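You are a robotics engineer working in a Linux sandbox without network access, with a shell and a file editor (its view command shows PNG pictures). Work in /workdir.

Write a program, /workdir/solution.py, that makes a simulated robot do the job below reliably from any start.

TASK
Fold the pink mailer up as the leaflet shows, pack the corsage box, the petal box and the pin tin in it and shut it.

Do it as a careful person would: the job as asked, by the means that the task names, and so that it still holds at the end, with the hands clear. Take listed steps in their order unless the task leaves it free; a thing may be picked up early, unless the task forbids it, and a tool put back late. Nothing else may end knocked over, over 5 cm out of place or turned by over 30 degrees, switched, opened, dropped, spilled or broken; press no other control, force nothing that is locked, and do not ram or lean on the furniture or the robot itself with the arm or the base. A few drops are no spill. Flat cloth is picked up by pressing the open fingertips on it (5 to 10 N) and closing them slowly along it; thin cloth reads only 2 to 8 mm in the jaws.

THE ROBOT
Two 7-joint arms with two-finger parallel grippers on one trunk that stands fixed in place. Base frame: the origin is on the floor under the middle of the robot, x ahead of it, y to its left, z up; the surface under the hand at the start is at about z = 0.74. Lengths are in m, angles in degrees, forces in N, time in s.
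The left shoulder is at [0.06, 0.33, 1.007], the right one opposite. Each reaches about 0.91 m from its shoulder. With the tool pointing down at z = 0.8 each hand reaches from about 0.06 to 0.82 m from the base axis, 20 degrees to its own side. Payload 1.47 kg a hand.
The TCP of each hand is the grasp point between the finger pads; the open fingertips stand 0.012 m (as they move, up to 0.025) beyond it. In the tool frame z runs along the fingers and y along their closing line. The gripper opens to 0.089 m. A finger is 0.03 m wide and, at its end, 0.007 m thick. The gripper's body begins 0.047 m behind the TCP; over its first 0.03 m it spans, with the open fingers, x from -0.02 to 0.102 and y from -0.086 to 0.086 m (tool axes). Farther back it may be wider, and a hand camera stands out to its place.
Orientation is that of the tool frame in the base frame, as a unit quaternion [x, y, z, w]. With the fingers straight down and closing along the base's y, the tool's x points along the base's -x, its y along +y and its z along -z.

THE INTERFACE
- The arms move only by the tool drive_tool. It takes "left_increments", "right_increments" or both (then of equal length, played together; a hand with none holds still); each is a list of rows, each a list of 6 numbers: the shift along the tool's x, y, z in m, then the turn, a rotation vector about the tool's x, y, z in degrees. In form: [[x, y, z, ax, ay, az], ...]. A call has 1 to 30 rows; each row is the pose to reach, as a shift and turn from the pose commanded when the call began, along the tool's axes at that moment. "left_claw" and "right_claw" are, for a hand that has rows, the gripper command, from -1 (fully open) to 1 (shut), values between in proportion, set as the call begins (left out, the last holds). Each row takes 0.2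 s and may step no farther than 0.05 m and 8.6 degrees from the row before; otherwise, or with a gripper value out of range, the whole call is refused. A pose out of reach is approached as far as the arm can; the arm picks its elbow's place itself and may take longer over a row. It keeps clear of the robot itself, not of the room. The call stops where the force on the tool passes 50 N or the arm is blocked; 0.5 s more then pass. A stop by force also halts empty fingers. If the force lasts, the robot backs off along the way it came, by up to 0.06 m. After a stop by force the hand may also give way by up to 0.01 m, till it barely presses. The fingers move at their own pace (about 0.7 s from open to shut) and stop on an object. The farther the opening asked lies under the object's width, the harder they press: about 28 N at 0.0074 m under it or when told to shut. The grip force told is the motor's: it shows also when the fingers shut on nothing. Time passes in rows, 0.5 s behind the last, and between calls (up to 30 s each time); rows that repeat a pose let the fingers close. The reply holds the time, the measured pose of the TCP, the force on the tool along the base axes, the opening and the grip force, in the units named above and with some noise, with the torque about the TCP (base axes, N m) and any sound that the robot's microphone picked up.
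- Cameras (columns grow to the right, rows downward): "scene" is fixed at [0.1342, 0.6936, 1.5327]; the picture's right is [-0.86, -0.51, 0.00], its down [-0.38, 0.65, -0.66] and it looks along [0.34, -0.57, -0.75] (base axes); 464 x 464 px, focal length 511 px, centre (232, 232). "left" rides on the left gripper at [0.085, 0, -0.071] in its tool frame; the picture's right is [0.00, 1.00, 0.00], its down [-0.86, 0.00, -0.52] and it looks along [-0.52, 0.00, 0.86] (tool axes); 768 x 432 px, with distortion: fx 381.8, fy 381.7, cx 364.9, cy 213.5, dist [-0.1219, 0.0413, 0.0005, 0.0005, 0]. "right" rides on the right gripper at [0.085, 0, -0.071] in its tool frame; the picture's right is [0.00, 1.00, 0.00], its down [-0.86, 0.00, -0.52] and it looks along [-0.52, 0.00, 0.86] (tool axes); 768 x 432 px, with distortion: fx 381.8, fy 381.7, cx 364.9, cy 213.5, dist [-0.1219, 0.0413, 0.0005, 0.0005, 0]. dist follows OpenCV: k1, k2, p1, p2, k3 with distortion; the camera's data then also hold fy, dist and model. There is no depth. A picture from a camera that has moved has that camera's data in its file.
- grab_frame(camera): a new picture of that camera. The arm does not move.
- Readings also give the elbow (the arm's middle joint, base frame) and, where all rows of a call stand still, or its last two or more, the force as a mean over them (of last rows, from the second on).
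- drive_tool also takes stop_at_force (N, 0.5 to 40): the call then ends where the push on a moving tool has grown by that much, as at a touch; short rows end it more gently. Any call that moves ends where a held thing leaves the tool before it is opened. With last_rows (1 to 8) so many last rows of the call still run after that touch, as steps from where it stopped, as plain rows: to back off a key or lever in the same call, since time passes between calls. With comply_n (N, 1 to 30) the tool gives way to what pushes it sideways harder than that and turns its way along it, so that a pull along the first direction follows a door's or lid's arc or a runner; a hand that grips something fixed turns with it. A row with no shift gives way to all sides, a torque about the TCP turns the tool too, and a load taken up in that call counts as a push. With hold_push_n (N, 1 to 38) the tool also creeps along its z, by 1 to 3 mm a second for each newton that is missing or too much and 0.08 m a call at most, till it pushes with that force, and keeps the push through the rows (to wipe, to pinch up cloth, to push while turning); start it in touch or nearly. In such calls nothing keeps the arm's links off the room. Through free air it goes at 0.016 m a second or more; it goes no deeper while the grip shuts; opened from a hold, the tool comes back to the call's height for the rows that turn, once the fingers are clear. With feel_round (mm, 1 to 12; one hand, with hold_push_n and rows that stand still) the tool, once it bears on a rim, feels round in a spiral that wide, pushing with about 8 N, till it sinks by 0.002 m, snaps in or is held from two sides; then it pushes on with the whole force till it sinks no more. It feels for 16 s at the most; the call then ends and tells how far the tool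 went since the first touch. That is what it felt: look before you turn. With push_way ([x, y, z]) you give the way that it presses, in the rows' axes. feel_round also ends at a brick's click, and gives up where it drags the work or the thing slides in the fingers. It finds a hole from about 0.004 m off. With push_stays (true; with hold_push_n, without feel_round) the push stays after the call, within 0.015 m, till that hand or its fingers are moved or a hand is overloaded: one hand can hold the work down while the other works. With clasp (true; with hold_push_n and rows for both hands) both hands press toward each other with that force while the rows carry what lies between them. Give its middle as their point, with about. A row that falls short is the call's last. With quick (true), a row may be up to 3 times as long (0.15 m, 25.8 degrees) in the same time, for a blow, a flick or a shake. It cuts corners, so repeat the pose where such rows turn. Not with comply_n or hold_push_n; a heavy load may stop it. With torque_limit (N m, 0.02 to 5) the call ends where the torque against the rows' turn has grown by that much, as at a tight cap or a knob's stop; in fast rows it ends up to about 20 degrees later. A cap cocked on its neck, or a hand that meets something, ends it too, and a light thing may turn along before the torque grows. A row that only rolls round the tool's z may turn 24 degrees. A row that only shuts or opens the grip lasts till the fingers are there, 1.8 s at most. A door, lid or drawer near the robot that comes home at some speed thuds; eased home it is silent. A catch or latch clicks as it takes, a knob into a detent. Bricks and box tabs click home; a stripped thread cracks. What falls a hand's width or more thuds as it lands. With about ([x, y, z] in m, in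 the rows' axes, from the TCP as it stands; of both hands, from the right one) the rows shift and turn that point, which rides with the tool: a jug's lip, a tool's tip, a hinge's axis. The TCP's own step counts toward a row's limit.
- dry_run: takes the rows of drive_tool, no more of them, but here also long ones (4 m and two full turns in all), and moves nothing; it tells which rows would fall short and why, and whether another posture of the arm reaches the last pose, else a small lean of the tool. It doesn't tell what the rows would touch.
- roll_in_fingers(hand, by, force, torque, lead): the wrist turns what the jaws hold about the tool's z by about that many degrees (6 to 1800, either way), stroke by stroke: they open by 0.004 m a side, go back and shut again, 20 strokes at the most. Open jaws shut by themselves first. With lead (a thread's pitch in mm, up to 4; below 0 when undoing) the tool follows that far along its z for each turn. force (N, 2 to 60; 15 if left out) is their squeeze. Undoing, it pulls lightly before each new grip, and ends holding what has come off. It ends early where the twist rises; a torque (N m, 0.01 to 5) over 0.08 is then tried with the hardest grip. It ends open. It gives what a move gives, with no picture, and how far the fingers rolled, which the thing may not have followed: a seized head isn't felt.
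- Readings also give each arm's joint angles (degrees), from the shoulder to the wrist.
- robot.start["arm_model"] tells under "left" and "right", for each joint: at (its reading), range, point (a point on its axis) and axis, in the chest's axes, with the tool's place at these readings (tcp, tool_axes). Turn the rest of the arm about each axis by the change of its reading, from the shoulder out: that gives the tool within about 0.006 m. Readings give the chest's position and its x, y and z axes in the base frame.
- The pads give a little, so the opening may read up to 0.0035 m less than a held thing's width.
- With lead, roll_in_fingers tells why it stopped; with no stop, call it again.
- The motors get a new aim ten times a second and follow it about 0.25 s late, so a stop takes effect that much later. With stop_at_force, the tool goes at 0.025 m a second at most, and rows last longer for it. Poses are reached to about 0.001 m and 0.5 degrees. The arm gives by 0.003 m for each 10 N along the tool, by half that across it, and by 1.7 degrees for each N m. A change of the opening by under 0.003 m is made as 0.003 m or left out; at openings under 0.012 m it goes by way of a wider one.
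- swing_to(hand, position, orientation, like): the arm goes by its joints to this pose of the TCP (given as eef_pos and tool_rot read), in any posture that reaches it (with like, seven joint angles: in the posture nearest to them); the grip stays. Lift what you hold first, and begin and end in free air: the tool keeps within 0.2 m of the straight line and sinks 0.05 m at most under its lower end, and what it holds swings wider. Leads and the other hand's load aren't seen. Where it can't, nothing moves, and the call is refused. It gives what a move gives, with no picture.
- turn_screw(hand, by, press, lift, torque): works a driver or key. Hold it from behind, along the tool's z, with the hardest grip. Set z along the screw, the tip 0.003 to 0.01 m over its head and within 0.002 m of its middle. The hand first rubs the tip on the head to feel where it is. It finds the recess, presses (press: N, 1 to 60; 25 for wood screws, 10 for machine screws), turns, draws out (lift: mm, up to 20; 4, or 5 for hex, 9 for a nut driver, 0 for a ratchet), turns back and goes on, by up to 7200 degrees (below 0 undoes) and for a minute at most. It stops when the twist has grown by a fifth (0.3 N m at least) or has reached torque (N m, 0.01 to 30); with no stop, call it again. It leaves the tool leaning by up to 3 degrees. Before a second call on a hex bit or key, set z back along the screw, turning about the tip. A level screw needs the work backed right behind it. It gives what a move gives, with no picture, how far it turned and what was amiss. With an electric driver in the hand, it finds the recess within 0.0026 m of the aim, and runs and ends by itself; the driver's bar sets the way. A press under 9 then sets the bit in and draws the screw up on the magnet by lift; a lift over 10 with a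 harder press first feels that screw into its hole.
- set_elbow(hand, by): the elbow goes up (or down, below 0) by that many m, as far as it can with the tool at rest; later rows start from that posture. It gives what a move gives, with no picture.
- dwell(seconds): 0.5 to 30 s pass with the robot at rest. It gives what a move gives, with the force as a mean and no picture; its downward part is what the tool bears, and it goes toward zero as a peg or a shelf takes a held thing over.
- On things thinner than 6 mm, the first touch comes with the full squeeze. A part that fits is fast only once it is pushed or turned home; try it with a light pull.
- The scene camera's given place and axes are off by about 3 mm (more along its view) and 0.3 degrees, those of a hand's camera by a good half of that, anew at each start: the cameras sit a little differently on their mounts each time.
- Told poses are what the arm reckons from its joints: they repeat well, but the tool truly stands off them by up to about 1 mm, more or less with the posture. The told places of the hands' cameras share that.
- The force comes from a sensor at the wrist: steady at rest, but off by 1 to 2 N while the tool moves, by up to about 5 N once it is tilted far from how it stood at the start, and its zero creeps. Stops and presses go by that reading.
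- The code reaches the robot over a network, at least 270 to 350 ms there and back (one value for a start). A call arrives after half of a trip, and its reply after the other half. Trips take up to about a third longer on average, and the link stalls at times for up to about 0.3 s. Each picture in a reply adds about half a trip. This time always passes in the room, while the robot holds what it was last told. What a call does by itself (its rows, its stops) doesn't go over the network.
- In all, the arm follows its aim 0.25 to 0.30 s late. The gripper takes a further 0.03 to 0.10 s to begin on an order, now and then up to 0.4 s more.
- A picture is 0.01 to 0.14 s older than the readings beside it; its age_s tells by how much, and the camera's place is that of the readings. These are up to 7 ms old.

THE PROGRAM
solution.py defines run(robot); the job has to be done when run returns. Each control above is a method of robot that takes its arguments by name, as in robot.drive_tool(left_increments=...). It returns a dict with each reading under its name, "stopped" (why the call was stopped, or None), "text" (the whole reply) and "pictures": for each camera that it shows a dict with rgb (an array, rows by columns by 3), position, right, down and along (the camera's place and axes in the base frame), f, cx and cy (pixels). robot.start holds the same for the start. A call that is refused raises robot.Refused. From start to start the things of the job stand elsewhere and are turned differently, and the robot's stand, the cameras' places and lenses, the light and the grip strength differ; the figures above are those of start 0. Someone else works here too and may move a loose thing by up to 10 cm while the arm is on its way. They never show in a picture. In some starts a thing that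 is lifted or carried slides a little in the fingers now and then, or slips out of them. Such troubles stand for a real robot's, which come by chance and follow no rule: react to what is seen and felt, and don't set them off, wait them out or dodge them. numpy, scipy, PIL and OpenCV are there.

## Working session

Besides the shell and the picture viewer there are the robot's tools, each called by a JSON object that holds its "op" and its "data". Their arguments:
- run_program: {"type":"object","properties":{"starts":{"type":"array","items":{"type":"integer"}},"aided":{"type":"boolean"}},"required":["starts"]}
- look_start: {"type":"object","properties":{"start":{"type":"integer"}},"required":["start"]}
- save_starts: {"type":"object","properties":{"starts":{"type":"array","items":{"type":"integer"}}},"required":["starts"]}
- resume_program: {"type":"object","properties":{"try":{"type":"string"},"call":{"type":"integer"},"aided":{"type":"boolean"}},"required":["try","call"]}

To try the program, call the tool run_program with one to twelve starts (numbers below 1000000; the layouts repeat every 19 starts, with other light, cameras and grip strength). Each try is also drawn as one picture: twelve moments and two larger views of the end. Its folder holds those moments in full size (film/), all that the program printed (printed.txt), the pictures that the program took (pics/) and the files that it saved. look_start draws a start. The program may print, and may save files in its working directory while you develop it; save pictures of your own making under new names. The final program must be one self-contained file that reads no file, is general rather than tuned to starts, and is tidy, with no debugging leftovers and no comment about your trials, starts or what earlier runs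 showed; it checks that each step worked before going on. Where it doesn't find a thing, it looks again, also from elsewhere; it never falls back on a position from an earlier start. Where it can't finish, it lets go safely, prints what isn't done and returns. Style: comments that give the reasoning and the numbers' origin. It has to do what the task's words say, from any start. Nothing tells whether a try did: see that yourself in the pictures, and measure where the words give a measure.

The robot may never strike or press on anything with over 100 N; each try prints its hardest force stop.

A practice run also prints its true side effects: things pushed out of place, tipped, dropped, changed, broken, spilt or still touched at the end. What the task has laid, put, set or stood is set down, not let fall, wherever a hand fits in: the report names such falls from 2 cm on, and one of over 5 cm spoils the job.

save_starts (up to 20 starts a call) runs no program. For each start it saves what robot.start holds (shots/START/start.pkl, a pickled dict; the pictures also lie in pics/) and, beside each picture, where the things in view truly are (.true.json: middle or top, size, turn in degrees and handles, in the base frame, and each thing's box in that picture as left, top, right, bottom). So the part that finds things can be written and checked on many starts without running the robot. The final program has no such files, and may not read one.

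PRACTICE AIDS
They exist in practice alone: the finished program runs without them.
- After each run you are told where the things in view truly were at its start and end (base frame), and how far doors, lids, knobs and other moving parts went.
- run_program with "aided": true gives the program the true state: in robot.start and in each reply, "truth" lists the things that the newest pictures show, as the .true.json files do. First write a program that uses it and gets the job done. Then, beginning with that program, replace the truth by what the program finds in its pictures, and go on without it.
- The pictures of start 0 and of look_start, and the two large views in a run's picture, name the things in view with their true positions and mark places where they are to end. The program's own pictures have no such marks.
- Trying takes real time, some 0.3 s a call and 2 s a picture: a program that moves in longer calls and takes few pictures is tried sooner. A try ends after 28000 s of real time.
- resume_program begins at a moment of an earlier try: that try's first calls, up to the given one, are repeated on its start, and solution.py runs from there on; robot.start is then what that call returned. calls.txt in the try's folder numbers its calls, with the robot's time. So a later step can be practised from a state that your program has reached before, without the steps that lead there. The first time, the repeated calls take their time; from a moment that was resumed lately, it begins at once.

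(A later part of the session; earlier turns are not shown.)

{"op": "run_program", "data": {"starts": [120,121,122,123,124,125,126,127,128,129]}}

```text
start 120: the program ran to its end; ended at 715 s after 342 calls; force stops 0; side effects: none; picture: runs/088_start120/film.png
truly, at the start (base frame, m): pink mailer middle [0.49, 0.278, 0.741], turned -69.0 degrees; corsage box middle [0.573, -0.177, 0.756], turned -133.0 degrees; pink mailer inside top [0.494, 0.28, 0.743], turned -69.0 degrees; petal box middle [0.511, -0.119, 0.755], turned -133.0 degrees; pin tin middle [0.449, -0.061, 0.754], turned -133.0 degrees; pink mailer front wall middle [0.404, 0.246, 0.741], turned to 0.0 degrees (shut 90.0, open 0.0); order board middle [0.511, -0.119, 0.743], turned -133.0 degrees; pink mailer right front ear middle [0.45, 0.127, 0.741], turned to -0.0 degrees (shut 90.0, open 0.0); pink mailer right outer wall middle [0.538, 0.152, 0.741], turned to 0.0 degrees (shut 90.0, open 0.0); pink mailer right wall top middle [0.551, 0.12, 0.741], turned to 0.0 degrees (shut 90.0, open 0.0); pink mailer back wall middle [0.577, 0.311, 0.741], turned to -0.0 degrees (shut 90.0, open 0.0); pink mailer left front ear middle [0.359, 0.365, 0.741], turned to -0.0 degrees (shut 90.0, open 0.0); pink mailer left outer wall middle [0.442, 0.405, 0.741], turned to 0.0 degrees (shut 90.0, open 0.0); pink mailer right back ear middle [0.621, 0.192, 0.741], turned to 0.0 degrees (shut 90.0, open 0.0); pink mailer right inner wall middle [0.563, 0.088, 0.741], turned to 0.0 degrees (shut 90.0, open 0.0); pink mailer left wall top middle [0.43, 0.437, 0.741], turned to 0.0 degrees (shut 90.0, open 0.0)
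truly, at the end (base frame, m): pink mailer left wall top middle [0.446, 0.308, 0.804], turned to 91.7 degrees (shut 90.0, open 0.0); pink mailer left outer wall middle [0.446, 0.311, 0.773], turned to 89.6 degrees (shut 90.0, open 0.0); pink mailer left lid wing middle [0.447, 0.3, 0.779], turned to 89.2 degrees (shut 90.0, open 0.0); pink mailer left inner wall middle [0.446, 0.304, 0.773], turned to 87.6 degrees (shut 90.0, open 0.0); pink mailer right wall top middle [0.448, 0.108, 0.804], turned to 92.3 degrees (shut 90.0, open 0.0); pink mailer lid middle [0.448, 0.208, 0.802], turned to 91.5 degrees (shut 90.0, open 0.0); pink mailer right outer wall middle [0.448, 0.104, 0.773], turned to 89.6 degrees (shut 90.0, open 0.0); pink mailer back wall middle [0.508, 0.208, 0.773], turned to 90.7 degrees (shut 90.0, open 0.0); pink mailer tuck flap middle [0.388, 0.207, 0.772], turned to 88.1 degrees (shut 90.0, open 0.0); pink mailer front wall middle [0.385, 0.207, 0.773], turned to 89.7 degrees (shut 90.0, open 0.0); pink mailer right inner wall middle [0.448, 0.112, 0.773], turned to 87.0 degrees (shut 90.0, open 0.0); pink mailer right lid wing middle [0.448, 0.121, 0.779], turned to 103.1 degrees (shut 90.0, open 0.0); order board middle [0.51, -0.121, 0.743], turned -132.0 degrees
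truly, parts that move: pink mailer front wall turns from 90 (shut) to 0 (open) degrees: 0 at the start, 0 to 160.8 on the way, 89.7 at the end; pink mailer right front ear turns from 90 (shut) to 0 (open) degrees: -0 at the start, -76.9 to 167.9 on the way, 89.5 at the end; pink mailer right outer wall turns from 90 (shut) to 0 (open) degrees: 0 at the start, -0.6 to 90.4 on the way, 89.6 at the end; pink mailer right wall top turns from 90 (shut) to 0 (open) degrees: 0 at the start, 0 to 99 on the way, 92.3 at the end; pink mailer back wall turns from 90 (shut) to 0 (open) degrees: -0 at the start, -0.2 to 162.9 on the way, 90.7 at the end; pink mailer left front ear turns from 90 (shut) to 0 (open) degrees: -0 at the start, -76.9 to 161 on the way, 89.5 at the end; pink mailer left outer wall turns from 90 (shut) to 0 (open) degrees: 0 at the start, 0 to 90.4 on the way, 89.6 at the end; pink mailer right back ear turns from 90 (shut) to 0 (open) degrees: 0 at the start, -39.9 to 157 on the way, 89.6 at the end
The mailer is folded, packed and shut.

start 121: the program ran to its end; ended at 707 s after 350 calls; force stops 0; side effects: none; picture: runs/088_start121/film.png
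truly, at the start (base frame, m): pink mailer middle [0.37, 0.181, 0.741], turned -90.0 degrees; corsage box middle [0.266, -0.149, 0.756], turned 84.0 degrees; pink mailer inside top [0.374, 0.181, 0.743], turned -90.0 degrees; petal box middle [0.351, -0.158, 0.755], turned 84.0 degrees; pin tin middle [0.436, -0.167, 0.754], turned 84.0 degrees; order board middle [0.351, -0.158, 0.743], turned 84.0 degrees; pink mailer back wall middle [0.463, 0.18, 0.741], turned to -0.0 degrees (shut 90.0, open 0.0); pink mailer left outer wall middle [0.37, 0.316, 0.741], turned to 0.0 degrees (shut 90.0, open 0.0); pink mailer left back ear middle [0.462, 0.308, 0.741], turned to 0.0 degrees (shut 90.0, open 0.0); pink mailer left wall top middle [0.37, 0.351, 0.741], turned to 0.0 degrees (shut 90.0, open 0.0); pink mailer front wall middle [0.277, 0.181, 0.741], turned to 0.0 degrees (shut 90.0, open 0.0); pink mailer right inner wall middle [0.369, -0.023, 0.741], turned to 0.0 degrees (shut 90.0, open 0.0); pink mailer left front ear middle [0.278, 0.309, 0.741], turned to -0.0 degrees (shut 90.0, open 0.0); pink mailer lid middle [0.554, 0.18, 0.741], turned to -0.0 degrees (shut 90.0, open 0.0); pink mailer left inner wall middle [0.37, 0.385, 0.741], turned to 0.0 degrees (shut 90.0, open 0.0); pink mailer left lid wing middle [0.555, 0.296, 0.741], turned to 0.0 degrees (shut 90.0, open 0.0)
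truly, at the end (base frame, m): pink mailer middle [0.445, 0.204, 0.741], turned -90.0 degrees; pink mailer left wall top middle [0.444, 0.304, 0.804], turned to 92.6 degrees (shut 90.0, open 0.0); pink mailer left outer wall middle [0.444, 0.307, 0.773], turned to 89.6 degrees (shut 90.0, open 0.0); pink mailer left lid wing middle [0.445, 0.296, 0.779], turned to 89.0 degrees (shut 90.0, open 0.0); pink mailer left inner wall middle [0.444, 0.3, 0.773], turned to 86.8 degrees (shut 90.0, open 0.0); pink mailer right wall top middle [0.445, 0.104, 0.804], turned to 91.7 degrees (shut 90.0, open 0.0); pink mailer lid middle [0.445, 0.204, 0.802], turned to 91.5 degrees (shut 90.0, open 0.0); pink mailer right outer wall middle [0.446, 0.1, 0.773], turned to 89.6 degrees (shut 90.0, open 0.0); pink mailer tuck flap middle [0.386, 0.203, 0.772], turned to 88.1 degrees (shut 90.0, open 0.0); pink mailer back wall middle [0.506, 0.204, 0.773], turned to 90.7 degrees (shut 90.0, open 0.0); pink mailer front wall middle [0.383, 0.203, 0.773], turned to 89.7 degrees (shut 90.0, open 0.0); pink mailer right inner wall middle [0.445, 0.107, 0.773], turned to 87.6 degrees (shut 90.0, open 0.0); pink mailer right lid wing middle [0.446, 0.117, 0.779], turned to 103.2 degrees (shut 90.0, open 0.0); order board middle [0.351, -0.158, 0.743], turned 84.0 degrees; mailer leaflet middle [0.839, 0.329, 0.873], turned -107.0 degrees
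truly, parts that move: pink mailer back wall turns from 90 (shut) to 0 (open) degrees: -0 at the start, -0.2 to 158.9 on the way, 90.7 at the end; pink mailer left outer wall turns from 90 (shut) to 0 (open) degrees: 0 at the start, 0 to 90.4 on the way, 89.6 at the end; pink mailer left back ear turns from 90 (shut) to 0 (open) degrees: 0 at the start, -63.2 to 159.6 on the way, 89.5 at the end; pink mailer left wall top turns from 90 (shut) to 0 (open) degrees: 0 at the start, 0 to 98.7 on the way, 92.6 at the end; pink mailer front wall turns from 90 (shut) to 0 (open) degrees: 0 at the start, 0 to 161.3 on the way, 89.7 at the end; pink mailer right inner wall turns from 90 (shut) to 0 (open) degrees: 0 at the start, 0 to 108.2 on the way, 87.6 at the end; pink mailer left front ear turns from 90 (shut) to 0 (open) degrees: -0 at the start, -78.6 to 163.5 on the way, 89.5 at the end; pink mailer lid turns from 90 (shut) to 0 (open) degrees: -0 at the start, -73.3 to 91.5 on the way, 91.5 at the end
lifting the front wall: swing_to was refused: it found no way there; nothing moved; looking again
The mailer is folded, packed and shut.

start 122: the program ran to its end; ended at 752 s after 364 calls; force stops 0; side effects: none; picture: runs/088_start122/film.png
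truly, at the start (base frame, m): pink mailer middle [0.438, 0.255, 0.741], turned -103.0 degrees; corsage box middle [0.511, 0.004, 0.756], turned 34.0 degrees; pink mailer inside top [0.442, 0.254, 0.743], turned -103.0 degrees; petal box middle [0.559, -0.066, 0.755], turned 34.0 degrees; pin tin middle [0.607, -0.137, 0.754], turned 34.0 degrees; order board middle [0.559, -0.066, 0.743], turned 34.0 degrees; pink mailer right inner wall middle [0.392, 0.056, 0.741], turned to 0.0 degrees (shut 90.0, open 0.0); pink mailer front wall middle [0.347, 0.276, 0.741], turned to 0.0 degrees (shut 90.0, open 0.0); pink mailer right wall top middle [0.4, 0.089, 0.741], turned to 0.0 degrees (shut 90.0, open 0.0); pink mailer right back ear middle [0.499, 0.11, 0.741], turned to 0.0 degrees (shut 90.0, open 0.0); pink mailer right front ear middle [0.32, 0.151, 0.741], turned to -0.0 degrees (shut 90.0, open 0.0); pink mailer right outer wall middle [0.408, 0.123, 0.741], turned to 0.0 degrees (shut 90.0, open 0.0); pink mailer back wall middle [0.529, 0.234, 0.741], turned to -0.0 degrees (shut 90.0, open 0.0); pink mailer left front ear middle [0.377, 0.4, 0.741], turned to -0.0 degrees (shut 90.0, open 0.0); pink mailer left outer wall middle [0.468, 0.386, 0.741], turned to 0.0 degrees (shut 90.0, open 0.0); pink mailer right lid wing middle [0.593, 0.101, 0.741], turned to 0.0 degrees (shut 90.0, open 0.0)
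truly, at the end (base frame, m): pink mailer left wall top middle [0.442, 0.33, 0.804], turned to 91.8 degrees (shut 90.0, open 0.0); pink mailer left outer wall middle [0.442, 0.333, 0.773], turned to 89.6 degrees (shut 90.0, open 0.0); pink mailer left inner wall middle [0.442, 0.326, 0.773], turned to 87.6 degrees (shut 90.0, open 0.0); pink mailer right wall top middle [0.444, 0.13, 0.805], turned to 90.3 degrees (shut 90.0, open 0.0); pink mailer lid middle [0.444, 0.23, 0.802], turned to 91.5 degrees (shut 90.0, open 0.0); pink mailer right outer wall middle [0.444, 0.126, 0.773], turned to 89.6 degrees (shut 90.0, open 0.0); pink mailer tuck flap middle [0.384, 0.229, 0.772], turned to 88.1 degrees (shut 90.0, open 0.0); pink mailer front wall middle [0.381, 0.229, 0.773], turned to 89.7 degrees (shut 90.0, open 0.0); pink mailer back wall middle [0.504, 0.23, 0.773], turned to 90.7 degrees (shut 90.0, open 0.0); pink mailer right inner wall middle [0.444, 0.133, 0.773], turned to 89.1 degrees (shut 90.0, open 0.0); pink mailer right lid wing middle [0.444, 0.143, 0.779], turned to 103.2 degrees (shut 90.0, open 0.0); order board middle [0.559, -0.066, 0.743], turned 34.0 degrees
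truly, parts that move: pink mailer right inner wall turns from 90 (shut) to 0 (open) degrees: 0 at the start, 0 to 107.2 on the way, 89.1 at the end; pink mailer front wall turns from 90 (shut) to 0 (open) degrees: 0 at the start, 0 to 161.1 on the way, 89.7 at the end; pink mailer right wall top turns from 90 (shut) to 0 (open) degrees: 0 at the start, 0 to 98.9 on the way, 90.3 at the end; pink mailer right back ear turns from 90 (shut) to 0 (open) degrees: 0 at the start, -40.4 to 159.5 on the way, 89.5 at the end; pink mailer right front ear turns from 90 (shut) to 0 (open) degrees: -0 at the start, -77.9 to 163.6 on the way, 89.5 at the end; pink mailer right outer wall turns from 90 (shut) to 0 (open) degrees: 0 at the start, 0 to 90.4 on the way, 89.6 at the end; pink mailer back wall turns from 90 (shut) to 0 (open) degrees: -0 at the start, -0.2 to 162.8 on the way, 90.7 at the end; pink mailer left front ear turns from 90 (shut) to 0 (open) degrees: -0 at the start, -77.9 to 163.7 on the way, 89.5 at the end
The mailer is folded, packed and shut.

start 123: the program ran to its end; ended at 707 s after 342 calls; force stops 0; side effects: none; picture: runs/088_start123/film.png
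truly, at the start (base frame, m): pink mailer middle [0.525, 0.245, 0.741], turned -57.0 degrees; corsage box middle [0.56, -0.264, 0.756], turned -139.0 degrees; pink mailer inside top [0.528, 0.247, 0.743], turned -57.0 degrees; petal box middle [0.504, -0.2, 0.755], turned -139.0 degrees; pin tin middle [0.449, -0.136, 0.754], turned -139.0 degrees; order board middle [0.504, -0.2, 0.743], turned -139.0 degrees; pink mailer front wall middle [0.447, 0.195, 0.741], turned to 0.0 degrees (shut 90.0, open 0.0); pink mailer right front ear middle [0.518, 0.088, 0.741], turned to -0.0 degrees (shut 90.0, open 0.0); pink mailer left front ear middle [0.378, 0.302, 0.741], turned to -0.0 degrees (shut 90.0, open 0.0); pink mailer right outer wall middle [0.599, 0.132, 0.741], turned to 0.0 degrees (shut 90.0, open 0.0); pink mailer left outer wall middle [0.451, 0.358, 0.741], turned to 0.0 degrees (shut 90.0, open 0.0); pink mailer right wall top middle [0.618, 0.103, 0.741], turned to 0.0 degrees (shut 90.0, open 0.0); pink mailer left wall top middle [0.432, 0.387, 0.741], turned to 0.0 degrees (shut 90.0, open 0.0); pink mailer back wall middle [0.603, 0.296, 0.741], turned to -0.0 degrees (shut 90.0, open 0.0); pink mailer right inner wall middle [0.636, 0.074, 0.741], turned to 0.0 degrees (shut 90.0, open 0.0); pink mailer left inner wall middle [0.413, 0.416, 0.741], turned to 0.0 degrees (shut 90.0, open 0.0)
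truly, at the end (base frame, m): pink mailer middle [0.44, 0.204, 0.741], turned -89.0 degrees; pink mailer left wall top middle [0.438, 0.304, 0.804], turned to 92.6 degrees (shut 90.0, open 0.0); pink mailer left outer wall middle [0.438, 0.307, 0.773], turned to 89.6 degrees (shut 90.0, open 0.0); pink mailer left lid wing middle [0.439, 0.296, 0.779], turned to 89.0 degrees (shut 90.0, open 0.0); pink mailer left inner wall middle [0.438, 0.3, 0.773], turned to 86.7 degrees (shut 90.0, open 0.0); pink mailer right wall top middle [0.442, 0.104, 0.804], turned to 92.7 degrees (shut 90.0, open 0.0); pink mailer lid middle [0.441, 0.204, 0.802], turned to 91.5 degrees (shut 90.0, open 0.0); pink mailer right outer wall middle [0.442, 0.1, 0.773], turned to 89.6 degrees (shut 90.0, open 0.0); pink mailer tuck flap middle [0.381, 0.203, 0.772], turned to 88.1 degrees (shut 90.0, open 0.0); pink mailer back wall middle [0.501, 0.205, 0.773], turned to 90.7 degrees (shut 90.0, open 0.0); pink mailer front wall middle [0.378, 0.203, 0.773], turned to 89.7 degrees (shut 90.0, open 0.0); pink mailer right inner wall middle [0.442, 0.107, 0.773], turned to 86.6 degrees (shut 90.0, open 0.0); pink mailer right lid wing middle [0.442, 0.117, 0.779], turned to 103.1 degrees (shut 90.0, open 0.0); order board middle [0.504, -0.2, 0.743], turned -139.0 degrees
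truly, parts that move: pink mailer front wall turns from 90 (shut) to 0 (open) degrees: 0 at the start, 0 to 161.5 on the way, 89.7 at the end; pink mailer right front ear turns from 90 (shut) to 0 (open) degrees: -0 at the start, -78.8 to 167.3 on the way, 89.5 at the end; pink mailer left front ear turns from 90 (shut) to 0 (open) degrees: -0 at the start, -78.8 to 161.1 on the way, 89.5 at the end; pink mailer right outer wall turns from 90 (shut) to 0 (open) degrees: 0 at the start, 0 to 90.4 on the way, 89.6 at the end; pink mailer left outer wall turns from 90 (shut) to 0 (open) degrees: 0 at the start, 0 to 90.4 on the way, 89.6 at the end; pink mailer right wall top turns from 90 (shut) to 0 (open) degrees: 0 at the start, 0 to 98.7 on the way, 92.7 at the end; pink mailer left wall top turns from 90 (shut) to 0 (open) degrees: 0 at the start, 0 to 98.7 on the way, 92.6 at the end; pink mailer back wall turns from 90 (shut) to 0 (open) degrees: -0 at the start, -0.2 to 158.7 on the way, 90.7 at the end
The mailer is folded, packed and shut.

start 124: the program ran to its end; ended at 710 s after 347 calls; force stops 0; side effects: none; picture: runs/088_start124/film.png
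truly, at the start (base frame, m): pink mailer middle [0.427, 0.19, 0.741], turned -58.0 degrees; corsage box middle [0.413, -0.169, 0.756], turned 106.0 degrees; pink mailer inside top [0.43, 0.192, 0.743], turned -58.0 degrees; petal box middle [0.495, -0.146, 0.755], turned 106.0 degrees; pin tin middle [0.576, -0.123, 0.754], turned 106.0 degrees; pink mailer back wall middle [0.506, 0.239, 0.741], turned to -0.0 degrees (shut 90.0, open 0.0); order board middle [0.495, -0.146, 0.743], turned 106.0 degrees; pink mailer left back ear middle [0.437, 0.346, 0.741], turned to 0.0 degrees (shut 90.0, open 0.0); pink mailer lid middle [0.583, 0.287, 0.741], turned to -0.0 degrees (shut 90.0, open 0.0); pink mailer left outer wall middle [0.356, 0.304, 0.741], turned to 0.0 degrees (shut 90.0, open 0.0); pink mailer left lid wing middle [0.523, 0.386, 0.741], turned to 0.0 degrees (shut 90.0, open 0.0); pink mailer right back ear middle [0.572, 0.13, 0.741], turned to 0.0 degrees (shut 90.0, open 0.0); pink mailer left wall top middle [0.337, 0.334, 0.741], turned to 0.0 degrees (shut 90.0, open 0.0); pink mailer front wall middle [0.348, 0.141, 0.741], turned to 0.0 degrees (shut 90.0, open 0.0); pink mailer right outer wall middle [0.498, 0.075, 0.741], turned to 0.0 degrees (shut 90.0, open 0.0); pink mailer right lid wing middle [0.645, 0.189, 0.741], turned to 0.0 degrees (shut 90.0, open 0.0)
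truly, at the end (base frame, m): pink mailer middle [0.442, 0.206, 0.741], turned -89.0 degrees; pink mailer left wall top middle [0.441, 0.306, 0.804], turned to 91.5 degrees (shut 90.0, open 0.0); pink mailer left outer wall middle [0.441, 0.31, 0.773], turned to 89.6 degrees (shut 90.0, open 0.0); pink mailer left lid wing middle [0.441, 0.298, 0.779], turned to 89.0 degrees (shut 90.0, open 0.0); pink mailer left inner wall middle [0.441, 0.302, 0.773], turned to 87.9 degrees (shut 90.0, open 0.0); pink mailer right wall top middle [0.444, 0.106, 0.804], turned to 93.0 degrees (shut 90.0, open 0.0); pink mailer lid middle [0.443, 0.206, 0.802], turned to 91.5 degrees (shut 90.0, open 0.0); pink mailer right outer wall middle [0.444, 0.102, 0.773], turned to 89.6 degrees (shut 90.0, open 0.0); pink mailer back wall middle [0.504, 0.207, 0.773], turned to 90.7 degrees (shut 90.0, open 0.0); pink mailer tuck flap middle [0.384, 0.205, 0.772], turned to 88.1 degrees (shut 90.0, open 0.0); pink mailer front wall middle [0.381, 0.205, 0.773], turned to 89.7 degrees (shut 90.0, open 0.0); pink mailer right inner wall middle [0.444, 0.11, 0.773], turned to 86.4 degrees (shut 90.0, open 0.0); pink mailer right lid wing middle [0.445, 0.119, 0.779], turned to 103.1 degrees (shut 90.0, open 0.0); order board middle [0.495, -0.146, 0.743], turned 106.0 degrees
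truly, parts that move: pink mailer back wall turns from 90 (shut) to 0 (open) degrees: -0 at the start, -0.2 to 163.2 on the way, 90.7 at the end; pink mailer left back ear turns from 90 (shut) to 0 (open) degrees: 0 at the start, -78.8 to 160.7 on the way, 89.6 at the end; pink mailer lid turns from 90 (shut) to 0 (open) degrees: -0 at the start, -78.7 to 91.5 on the way, 91.5 at the end; pink mailer left outer wall turns from 90 (shut) to 0 (open) degrees: 0 at the start, 0 to 90.4 on the way, 89.6 at the end; pink mailer left lid wing turns from 90 (shut) to 0 (open) degrees: 0 at the start, 0 to 163.6 on the way, 89 at the end; pink mailer right back ear turns from 90 (shut) to 0 (open) degrees: 0 at the start, -41 to 153.7 on the way, 89.6 at the end; pink mailer left wall top turns from 90 (shut) to 0 (open) degrees: 0 at the start, 0 to 98.7 on the way, 91.5 at the end; pink mailer front wall turns from 90 (shut) to 0 (open) degrees: 0 at the start, 0 to 160.9 on the way, 89.7 at the end
The mailer is folded, packed and shut.

start 125: the program ran to its end; ended at 698 s after 343 calls; force stops 0; side effects: none; picture: runs/088_start125/film.png
truly, at the start (base frame, m): pink mailer middle [0.45, 0.105, 0.741], turned -59.0 degrees; corsage box middle [0.333, -0.3, 0.756], turned 88.0 degrees; pink mailer inside top [0.454, 0.107, 0.743], turned -59.0 degrees; petal box middle [0.417, -0.304, 0.755], turned 88.0 degrees; pin tin middle [0.502, -0.308, 0.754], turned 88.0 degrees; pink mailer front wall middle [0.37, 0.058, 0.741], turned to 0.0 degrees (shut 90.0, open 0.0); order board middle [0.417, -0.304, 0.743], turned 88.0 degrees; pink mailer left front ear middle [0.306, 0.168, 0.741], turned to -0.0 degrees (shut 90.0, open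 0.0); pink mailer left outer wall middle [0.381, 0.221, 0.741], turned to 0.0 degrees (shut 90.0, open 0.0); pink mailer left wall top middle [0.363, 0.251, 0.741], turned to 0.0 degrees (shut 90.0, open 0.0); pink mailer back wall middle [0.53, 0.153, 0.741], turned to -0.0 degrees (shut 90.0, open 0.0); pink mailer right front ear middle [0.436, -0.051, 0.741], turned to -0.0 degrees (shut 90.0, open 0.0); pink mailer right outer wall middle [0.519, -0.011, 0.741], turned to 0.0 degrees (shut 90.0, open 0.0); pink mailer left back ear middle [0.464, 0.262, 0.741], turned to 0.0 degrees (shut 90.0, open 0.0); pink mailer left inner wall middle [0.346, 0.281, 0.741], turned to 0.0 degrees (shut 90.0, open 0.0); pink mailer right wall top middle [0.537, -0.041, 0.741], turned to 0.0 degrees (shut 90.0, open 0.0)
truly, at the end (base frame, m): pink mailer middle [0.446, 0.207, 0.741], turned -89.0 degrees; pink mailer left wall top middle [0.445, 0.307, 0.804], turned to 92.9 degrees (shut 90.0, open 0.0); pink mailer left outer wall middle [0.444, 0.31, 0.773], turned to 89.6 degrees (shut 90.0, open 0.0); pink mailer left lid wing middle [0.445, 0.299, 0.779], turned to 89.0 degrees (shut 90.0, open 0.0); pink mailer left inner wall middle [0.445, 0.303, 0.773], turned to 86.4 degrees (shut 90.0, open 0.0); pink mailer right wall top middle [0.447, 0.107, 0.804], turned to 91.7 degrees (shut 90.0, open 0.0); pink mailer lid middle [0.446, 0.207, 0.802], turned to 91.5 degrees (shut 90.0, open 0.0); pink mailer right outer wall middle [0.447, 0.103, 0.773], turned to 89.6 degrees (shut 90.0, open 0.0); pink mailer tuck flap middle [0.387, 0.206, 0.772], turned to 88.1 degrees (shut 90.0, open 0.0); pink mailer front wall middle [0.384, 0.206, 0.773], turned to 89.7 degrees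 (shut 90.0, open 0.0); pink mailer back wall middle [0.507, 0.207, 0.773], turned to 90.7 degrees (shut 90.0, open 0.0); pink mailer right inner wall middle [0.447, 0.11, 0.773], turned to 87.6 degrees (shut 90.0, open 0.0); pink mailer right lid wing middle [0.447, 0.12, 0.779], turned to 103.2 degrees (shut 90.0, open 0.0); order board middle [0.417, -0.304, 0.743], turned 88.0 degrees
truly, parts that move: pink mailer front wall turns from 90 (shut) to 0 (open) degrees: 0 at the start, 0 to 161.3 on the way, 89.7 at the end; pink mailer left front ear turns from 90 (shut) to 0 (open) degrees: -0 at the start, -78.5 to 164.6 on the way, 89.5 at the end; pink mailer left outer wall turns from 90 (shut) to 0 (open) degrees: 0 at the start, 0 to 90.4 on the way, 89.6 at the end; pink mailer left wall top turns from 90 (shut) to 0 (open) degrees: 0 at the start, 0 to 98.5 on the way, 92.9 at the end; pink mailer back wall turns from 90 (shut) to 0 (open) degrees: -0 at the start, -0.1 to 162.8 on the way, 90.7 at the end; pink mailer right front ear turns from 90 (shut) to 0 (open) degrees: -0 at the start, -78.5 to 163.3 on the way, 89.5 at the end; pink mailer right outer wall turns from 90 (shut) to 0 (open) degrees: 0 at the start, -0.8 to 90.4 on the way, 89.6 at the end; pink mailer left back ear turns from 90 (shut) to 0 (open) degrees: 0 at the start, -78.8 to 159.7 on the way, 89.6 at the end
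The mailer is folded, packed and shut.

start 126: the program ran to its end; ended at 766 s after 375 calls; force stops 0; side effects: none; picture: runs/088_start126/film.png
truly, at the start (base frame, m): pink mailer middle [0.388, 0.128, 0.741], turned -61.0 degrees; corsage box middle [0.395, -0.389, 0.756], turned -170.0 degrees; pink mailer inside top [0.391, 0.13, 0.743], turned -61.0 degrees; petal box middle [0.38, -0.306, 0.755], turned -170.0 degrees; pin tin middle [0.365, -0.222, 0.754], turned -170.0 degrees; order board middle [0.38, -0.306, 0.743], turned -170.0 degrees; pink mailer right outer wall middle [0.453, 0.01, 0.741], turned to 0.0 degrees (shut 90.0, open 0.0); pink mailer right front ear middle [0.37, -0.028, 0.741], turned to -0.0 degrees (shut 90.0, open 0.0); pink mailer front wall middle [0.307, 0.083, 0.741], turned to 0.0 degrees (shut 90.0, open 0.0); pink mailer right wall top middle [0.47, -0.02, 0.741], turned to 0.0 degrees (shut 90.0, open 0.0); pink mailer right back ear middle [0.53, 0.061, 0.741], turned to 0.0 degrees (shut 90.0, open 0.0); pink mailer right inner wall middle [0.487, -0.05, 0.741], turned to 0.0 degrees (shut 90.0, open 0.0); pink mailer back wall middle [0.469, 0.173, 0.741], turned to -0.0 degrees (shut 90.0, open 0.0); pink mailer left front ear middle [0.245, 0.195, 0.741], turned to -0.0 degrees (shut 90.0, open 0.0); pink mailer left outer wall middle [0.322, 0.246, 0.741], turned to 0.0 degrees (shut 90.0, open 0.0); pink mailer right lid wing middle [0.606, 0.117, 0.741], turned to 0.0 degrees (shut 90.0, open 0.0)
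truly, at the end (base frame, m): pink mailer left wall top middle [0.446, 0.306, 0.804], turned to 92.6 degrees (shut 90.0, open 0.0); pink mailer left outer wall middle [0.446, 0.309, 0.773], turned to 89.6 degrees (shut 90.0, open 0.0); pink mailer left lid wing middle [0.447, 0.298, 0.779], turned to 89.0 degrees (shut 90.0, open 0.0); pink mailer left inner wall middle [0.447, 0.302, 0.773], turned to 86.7 degrees (shut 90.0, open 0.0); pink mailer right wall top middle [0.453, 0.105, 0.804], turned to 92.3 degrees (shut 90.0, open 0.0); pink mailer lid middle [0.451, 0.206, 0.802], turned to 91.5 degrees (shut 90.0, open 0.0); pink mailer right outer wall middle [0.454, 0.102, 0.773], turned to 89.6 degrees (shut 90.0, open 0.0); pink mailer back wall middle [0.511, 0.208, 0.773], turned to 90.7 degrees (shut 90.0, open 0.0); pink mailer tuck flap middle [0.391, 0.203, 0.772], turned to 88.1 degrees (shut 90.0, open 0.0); pink mailer front wall middle [0.388, 0.203, 0.773], turned to 89.7 degrees (shut 90.0, open 0.0); pink mailer right inner wall middle [0.453, 0.109, 0.773], turned to 87.0 degrees (shut 90.0, open 0.0); pink mailer right lid wing middle [0.454, 0.119, 0.779], turned to 103.2 degrees (shut 90.0, open 0.0); order board middle [0.38, -0.306, 0.743], turned -170.0 degrees
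truly, parts that move: pink mailer right outer wall turns from 90 (shut) to 0 (open) degrees: 0 at the start, -0.2 to 90.4 on the way, 89.6 at the end; pink mailer right front ear turns from 90 (shut) to 0 (open) degrees: -0 at the start, -74.6 to 166.3 on the way, 89.5 at the end; pink mailer front wall turns from 90 (shut) to 0 (open) degrees: 0 at the start, 0 to 160.2 on the way, 89.7 at the end; pink mailer right wall top turns from 90 (shut) to 0 (open) degrees: 0 at the start, 0 to 98.7 on the way, 92.3 at the end; pink mailer right back ear turns from 90 (shut) to 0 (open) degrees: 0 at the start, -32.7 to 156.1 on the way, 89.6 at the end; pink mailer right inner wall turns from 90 (shut) to 0 (open) degrees: 0 at the start, 0 to 108.1 on the way, 87 at the end; pink mailer back wall turns from 90 (shut) to 0 (open) degrees: -0 at the start, -0 to 159.5 on the way, 90.7 at the end; pink mailer left front ear turns from 90 (shut) to 0 (open) degrees: -0 at the start, -74.6 to 165.1 on the way, 89.5 at the end
packing the petal box: stopped in row 26 (right hand): the held thing left the tool; the commanded pose is now the measured one; looking again
The mailer is folded, packed and shut.

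start 127: the program ran to its end; ended at 737 s after 352 calls; force stops 0; side effects: none; picture: runs/088_start127/film.png
truly, at the start (base frame, m): pink mailer middle [0.403, 0.238, 0.741], turned -34.0 degrees; corsage box middle [0.506, -0.215, 0.756], turned -137.0 degrees; pink mailer inside top [0.405, 0.241, 0.743], turned -34.0 degrees; petal box middle [0.448, -0.153, 0.755], turned -137.0 degrees; pin tin middle [0.39, -0.091, 0.754], turned -137.0 degrees; pink mailer back wall middle [0.456, 0.315, 0.741], turned to -0.0 degrees (shut 90.0, open 0.0); pink mailer right back ear middle [0.56, 0.242, 0.741], turned to 0.0 degrees (shut 90.0, open 0.0); pink mailer right outer wall middle [0.515, 0.162, 0.741], turned to 0.0 degrees (shut 90.0, open 0.0); pink mailer right wall top middle [0.544, 0.142, 0.741], turned to 0.0 degrees (shut 90.0, open 0.0); pink mailer front wall middle [0.351, 0.161, 0.741], turned to 0.0 degrees (shut 90.0, open 0.0); pink mailer lid middle [0.507, 0.39, 0.741], turned to 0.0 degrees (shut 90.0, open 0.0); pink mailer right lid wing middle [0.603, 0.326, 0.741], turned to 0.0 degrees (shut 90.0, open 0.0); pink mailer right front ear middle [0.457, 0.09, 0.741], turned to -0.0 degrees (shut 90.0, open 0.0); pink mailer left back ear middle [0.349, 0.385, 0.741], turned to 0.0 degrees (shut 90.0, open 0.0); pink mailer right inner wall middle [0.572, 0.123, 0.741], turned to 0.0 degrees (shut 90.0, open 0.0); pink mailer left outer wall middle [0.292, 0.313, 0.741], turned to 0.0 degrees (shut 90.0, open 0.0)
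truly, at the end (base frame, m): pink mailer middle [0.446, 0.205, 0.741], turned -89.0 degrees; pink mailer left wall top middle [0.443, 0.306, 0.804], turned to 92.8 degrees (shut 90.0, open 0.0); pink mailer left outer wall middle [0.443, 0.309, 0.773], turned to 89.6 degrees (shut 90.0, open 0.0); pink mailer left lid wing middle [0.444, 0.298, 0.779], turned to 89.0 degrees (shut 90.0, open 0.0); pink mailer left inner wall middle [0.444, 0.302, 0.773], turned to 86.5 degrees (shut 90.0, open 0.0); pink mailer right wall top middle [0.449, 0.105, 0.805], turned to 88.2 degrees (shut 90.0, open 0.0); pink mailer lid middle [0.447, 0.205, 0.802], turned to 91.5 degrees (shut 90.0, open 0.0); pink mailer tuck flap middle [0.387, 0.204, 0.772], turned to 88.1 degrees (shut 90.0, open 0.0); pink mailer front wall middle [0.384, 0.204, 0.773], turned to 89.7 degrees (shut 90.0, open 0.0); pink mailer back wall middle [0.507, 0.207, 0.773], turned to 90.7 degrees (shut 90.0, open 0.0); pink mailer right outer wall middle [0.449, 0.102, 0.773], turned to 89.6 degrees (shut 90.0, open 0.0); pink mailer right inner wall middle [0.449, 0.109, 0.774], turned to 91.1 degrees (shut 90.0, open 0.0); pink mailer right lid wing middle [0.449, 0.119, 0.779], turned to 103.2 degrees (shut 90.0, open 0.0); order board middle [0.448, -0.153, 0.743], turned -137.0 degrees
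truly, parts that move: pink mailer back wall turns from 90 (shut) to 0 (open) degrees: -0 at the start, -0.3 to 162.9 on the way, 90.7 at the end; pink mailer right back ear turns from 90 (shut) to 0 (open) degrees: 0 at the start, -40.7 to 157.1 on the way, 89.5 at the end; pink mailer right outer wall turns from 90 (shut) to 0 (open) degrees: 0 at the start, -0.1 to 90.4 on the way, 89.6 at the end; pink mailer right wall top turns from 90 (shut) to 0 (open) degrees: 0 at the start, 0 to 98.2 on the way, 88.2 at the end; pink mailer front wall turns from 90 (shut) to 0 (open) degrees: 0 at the start, 0 to 161 on the way, 89.7 at the end; pink mailer lid turns from 90 (shut) to 0 (open) degrees: 0 at the start, -77.7 to 91.5 on the way, 91.5 at the end; pink mailer right lid wing turns from 90 (shut) to 0 (open) degrees: 0 at the start, 0 to 172 on the way, 103.2 at the end; pink mailer right front ear turns from 90 (shut) to 0 (open) degrees: -0 at the start, -77.4 to 166.2 on the way, 89.5 at the end
The mailer is folded, packed and shut.

start 128: the program ran to its end; ended at 698 s after 339 calls; force stops 0; side effects: none; picture: runs/088_start128/film.png
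truly, at the start (base frame, m): pink mailer middle [0.524, 0.228, 0.741], turned -78.0 degrees; corsage box middle [0.531, -0.099, 0.756], turned -46.0 degrees; pink mailer inside top [0.528, 0.229, 0.743], turned -78.0 degrees; petal box middle [0.47, -0.159, 0.755], turned -46.0 degrees; pin tin middle [0.409, -0.218, 0.754], turned -46.0 degrees; order board middle [0.47, -0.159, 0.743], turned -46.0 degrees; pink mailer front wall middle [0.434, 0.208, 0.741], turned to 0.0 degrees (shut 90.0, open 0.0); pink mailer right front ear middle [0.462, 0.084, 0.741], turned to -0.0 degrees (shut 90.0, open 0.0); pink mailer left front ear middle [0.407, 0.333, 0.741], turned to -0.0 degrees (shut 90.0, open 0.0); pink mailer right outer wall middle [0.553, 0.096, 0.741], turned to 0.0 degrees (shut 90.0, open 0.0); pink mailer left outer wall middle [0.495, 0.36, 0.741], turned to 0.0 degrees (shut 90.0, open 0.0); pink mailer right wall top middle [0.56, 0.062, 0.741], turned to 0.0 degrees (shut 90.0, open 0.0); pink mailer back wall middle [0.615, 0.248, 0.741], turned to -0.0 degrees (shut 90.0, open 0.0); pink mailer left wall top middle [0.488, 0.394, 0.741], turned to 0.0 degrees (shut 90.0, open 0.0); pink mailer right inner wall middle [0.568, 0.028, 0.741], turned to 0.0 degrees (shut 90.0, open 0.0); pink mailer right back ear middle [0.641, 0.123, 0.741], turned to 0.0 degrees (shut 90.0, open 0.0)
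truly, at the end (base frame, m): pink mailer left wall top middle [0.441, 0.312, 0.804], turned to 92.6 degrees (shut 90.0, open 0.0); pink mailer left outer wall middle [0.441, 0.315, 0.773], turned to 89.6 degrees (shut 90.0, open 0.0); pink mailer left lid wing middle [0.442, 0.304, 0.779], turned to 89.0 degrees (shut 90.0, open 0.0); pink mailer left inner wall middle [0.441, 0.308, 0.773], turned to 86.8 degrees (shut 90.0, open 0.0); pink mailer right wall top middle [0.444, 0.111, 0.805], turned to 89.8 degrees (shut 90.0, open 0.0); pink mailer lid middle [0.443, 0.212, 0.802], turned to 91.5 degrees (shut 90.0, open 0.0); pink mailer tuck flap middle [0.384, 0.211, 0.772], turned to 88.1 degrees (shut 90.0, open 0.0); pink mailer front wall middle [0.381, 0.211, 0.773], turned to 89.7 degrees (shut 90.0, open 0.0); pink mailer back wall middle [0.504, 0.212, 0.773], turned to 90.8 degrees (shut 90.0, open 0.0); pink mailer right outer wall middle [0.444, 0.108, 0.773], turned to 89.6 degrees (shut 90.0, open 0.0); pink mailer right inner wall middle [0.444, 0.115, 0.774], turned to 89.5 degrees (shut 90.0, open 0.0); pink mailer right lid wing middle [0.445, 0.125, 0.779], turned to 103.2 degrees (shut 90.0, open 0.0); order board middle [0.47, -0.159, 0.743], turned -46.0 degrees
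truly, parts that move: pink mailer front wall turns from 90 (shut) to 0 (open) degrees: 0 at the start, 0 to 160.3 on the way, 89.7 at the end; pink mailer right front ear turns from 90 (shut) to 0 (open) degrees: -0 at the start, -74.9 to 162.2 on the way, 89.5 at the end; pink mailer left front ear turns from 90 (shut) to 0 (open) degrees: -0 at the start, -74.9 to 166 on the way, 89.5 at the end; pink mailer right outer wall turns from 90 (shut) to 0 (open) degrees: 0 at the start, 0 to 90.4 on the way, 89.6 at the end; pink mailer left outer wall turns from 90 (shut) to 0 (open) degrees: 0 at the start, 0 to 90.4 on the way, 89.6 at the end; pink mailer right wall top turns from 90 (shut) to 0 (open) degrees: 0 at the start, 0 to 98.8 on the way, 89.8 at the end; pink mailer back wall turns from 90 (shut) to 0 (open) degrees: -0 at the start, -0.2 to 155.7 on the way, 90.8 at the end; pink mailer left wall top turns from 90 (shut) to 0 (open) degrees: 0 at the start, 0 to 98.3 on the way, 92.6 at the end
The mailer is folded, packed and shut.

start 129: the program ran to its end; ended at 726 s after 341 calls; force stops 0; side effects: none; picture: runs/088_start129/film.png
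truly, at the start (base frame, m): pink mailer middle [0.444, 0.236, 0.741], turned -97.0 degrees; corsage box middle [0.436, -0.087, 0.756], turned 35.0 degrees; pink mailer inside top [0.448, 0.236, 0.743], turned -97.0 degrees; petal box middle [0.486, -0.156, 0.755], turned 35.0 degrees; pin tin middle [0.535, -0.225, 0.754], turned 35.0 degrees; order board middle [0.486, -0.156, 0.743], turned 35.0 degrees; pink mailer right inner wall middle [0.418, 0.034, 0.741], turned to 0.0 degrees (shut 90.0, open 0.0); pink mailer front wall middle [0.352, 0.248, 0.741], turned to 0.0 degrees (shut 90.0, open 0.0); pink mailer left outer wall middle [0.462, 0.37, 0.741], turned to 0.0 degrees (shut 90.0, open 0.0); pink mailer back wall middle [0.537, 0.224, 0.741], turned to -0.0 degrees (shut 90.0, open 0.0); pink mailer right wall top middle [0.422, 0.068, 0.741], turned to 0.0 degrees (shut 90.0, open 0.0); pink mailer left front ear middle [0.37, 0.374, 0.741], turned to -0.0 degrees (shut 90.0, open 0.0); pink mailer left wall top middle [0.466, 0.405, 0.741], turned to 0.0 degrees (shut 90.0, open 0.0); pink mailer left back ear middle [0.552, 0.351, 0.741], turned to 0.0 degrees (shut 90.0, open 0.0); pink mailer right outer wall middle [0.427, 0.102, 0.741], turned to 0.0 degrees (shut 90.0, open 0.0); pink mailer right back ear middle [0.519, 0.098, 0.741], turned to 0.0 degrees (shut 90.0, open 0.0)
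truly, at the end (base frame, m): pink mailer middle [0.446, 0.209, 0.741], turned -88.0 degrees; pink mailer left wall top middle [0.443, 0.309, 0.804], turned to 93.0 degrees (shut 90.0, open 0.0); pink mailer left outer wall middle [0.442, 0.312, 0.773], turned to 89.6 degrees (shut 90.0, open 0.0); pink mailer left inner wall middle [0.443, 0.305, 0.773], turned to 86.3 degrees (shut 90.0, open 0.0); pink mailer left lid wing middle [0.444, 0.3, 0.779], turned to 91.5 degrees (shut 90.0, open 0.0); pink mailer right wall top middle [0.45, 0.109, 0.805], turned to 90.0 degrees (shut 90.0, open 0.0); pink mailer lid middle [0.447, 0.209, 0.802], turned to 91.5 degrees (shut 90.0, open 0.0); pink mailer right outer wall middle [0.45, 0.105, 0.773], turned to 89.6 degrees (shut 90.0, open 0.0); pink mailer back wall middle [0.507, 0.211, 0.773], turned to 90.7 degrees (shut 90.0, open 0.0); pink mailer tuck flap middle [0.388, 0.207, 0.772], turned to 88.1 degrees (shut 90.0, open 0.0); pink mailer front wall middle [0.385, 0.207, 0.773], turned to 89.7 degrees (shut 90.0, open 0.0); pink mailer right inner wall middle [0.45, 0.112, 0.773], turned to 89.3 degrees (shut 90.0, open 0.0); pink mailer right lid wing middle [0.45, 0.122, 0.779], turned to 103.1 degrees (shut 90.0, open 0.0); order board middle [0.486, -0.156, 0.743], turned 35.0 degrees
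truly, parts that move: pink mailer right inner wall turns from 90 (shut) to 0 (open) degrees: 0 at the start, 0 to 107.9 on the way, 89.3 at the end; pink mailer front wall turns from 90 (shut) to 0 (open) degrees: 0 at the start, 0 to 161.3 on the way, 89.7 at the end; pink mailer left outer wall turns from 90 (shut) to 0 (open) degrees: 0 at the start, 0 to 90.4 on the way, 89.6 at the end; pink mailer back wall turns from 90 (shut) to 0 (open) degrees: -0 at the start, -0.2 to 163 on the way, 90.7 at the end; pink mailer right wall top turns from 90 (shut) to 0 (open) degrees: 0 at the start, 0 to 98.8 on the way, 90 at the end; pink mailer left front ear turns from 90 (shut) to 0 (open) degrees: -0 at the start, -78.6 to 163.6 on the way, 89.5 at the end; pink mailer left wall top turns from 90 (shut) to 0 (open) degrees: 0 at the start, 0 to 98.8 on the way, 93 at the end; pink mailer left back ear turns from 90 (shut) to 0 (open) degrees: 0 at the start, -78.8 to 160.7 on the way, 89.6 at the end
The mailer is folded, packed and shut.
```

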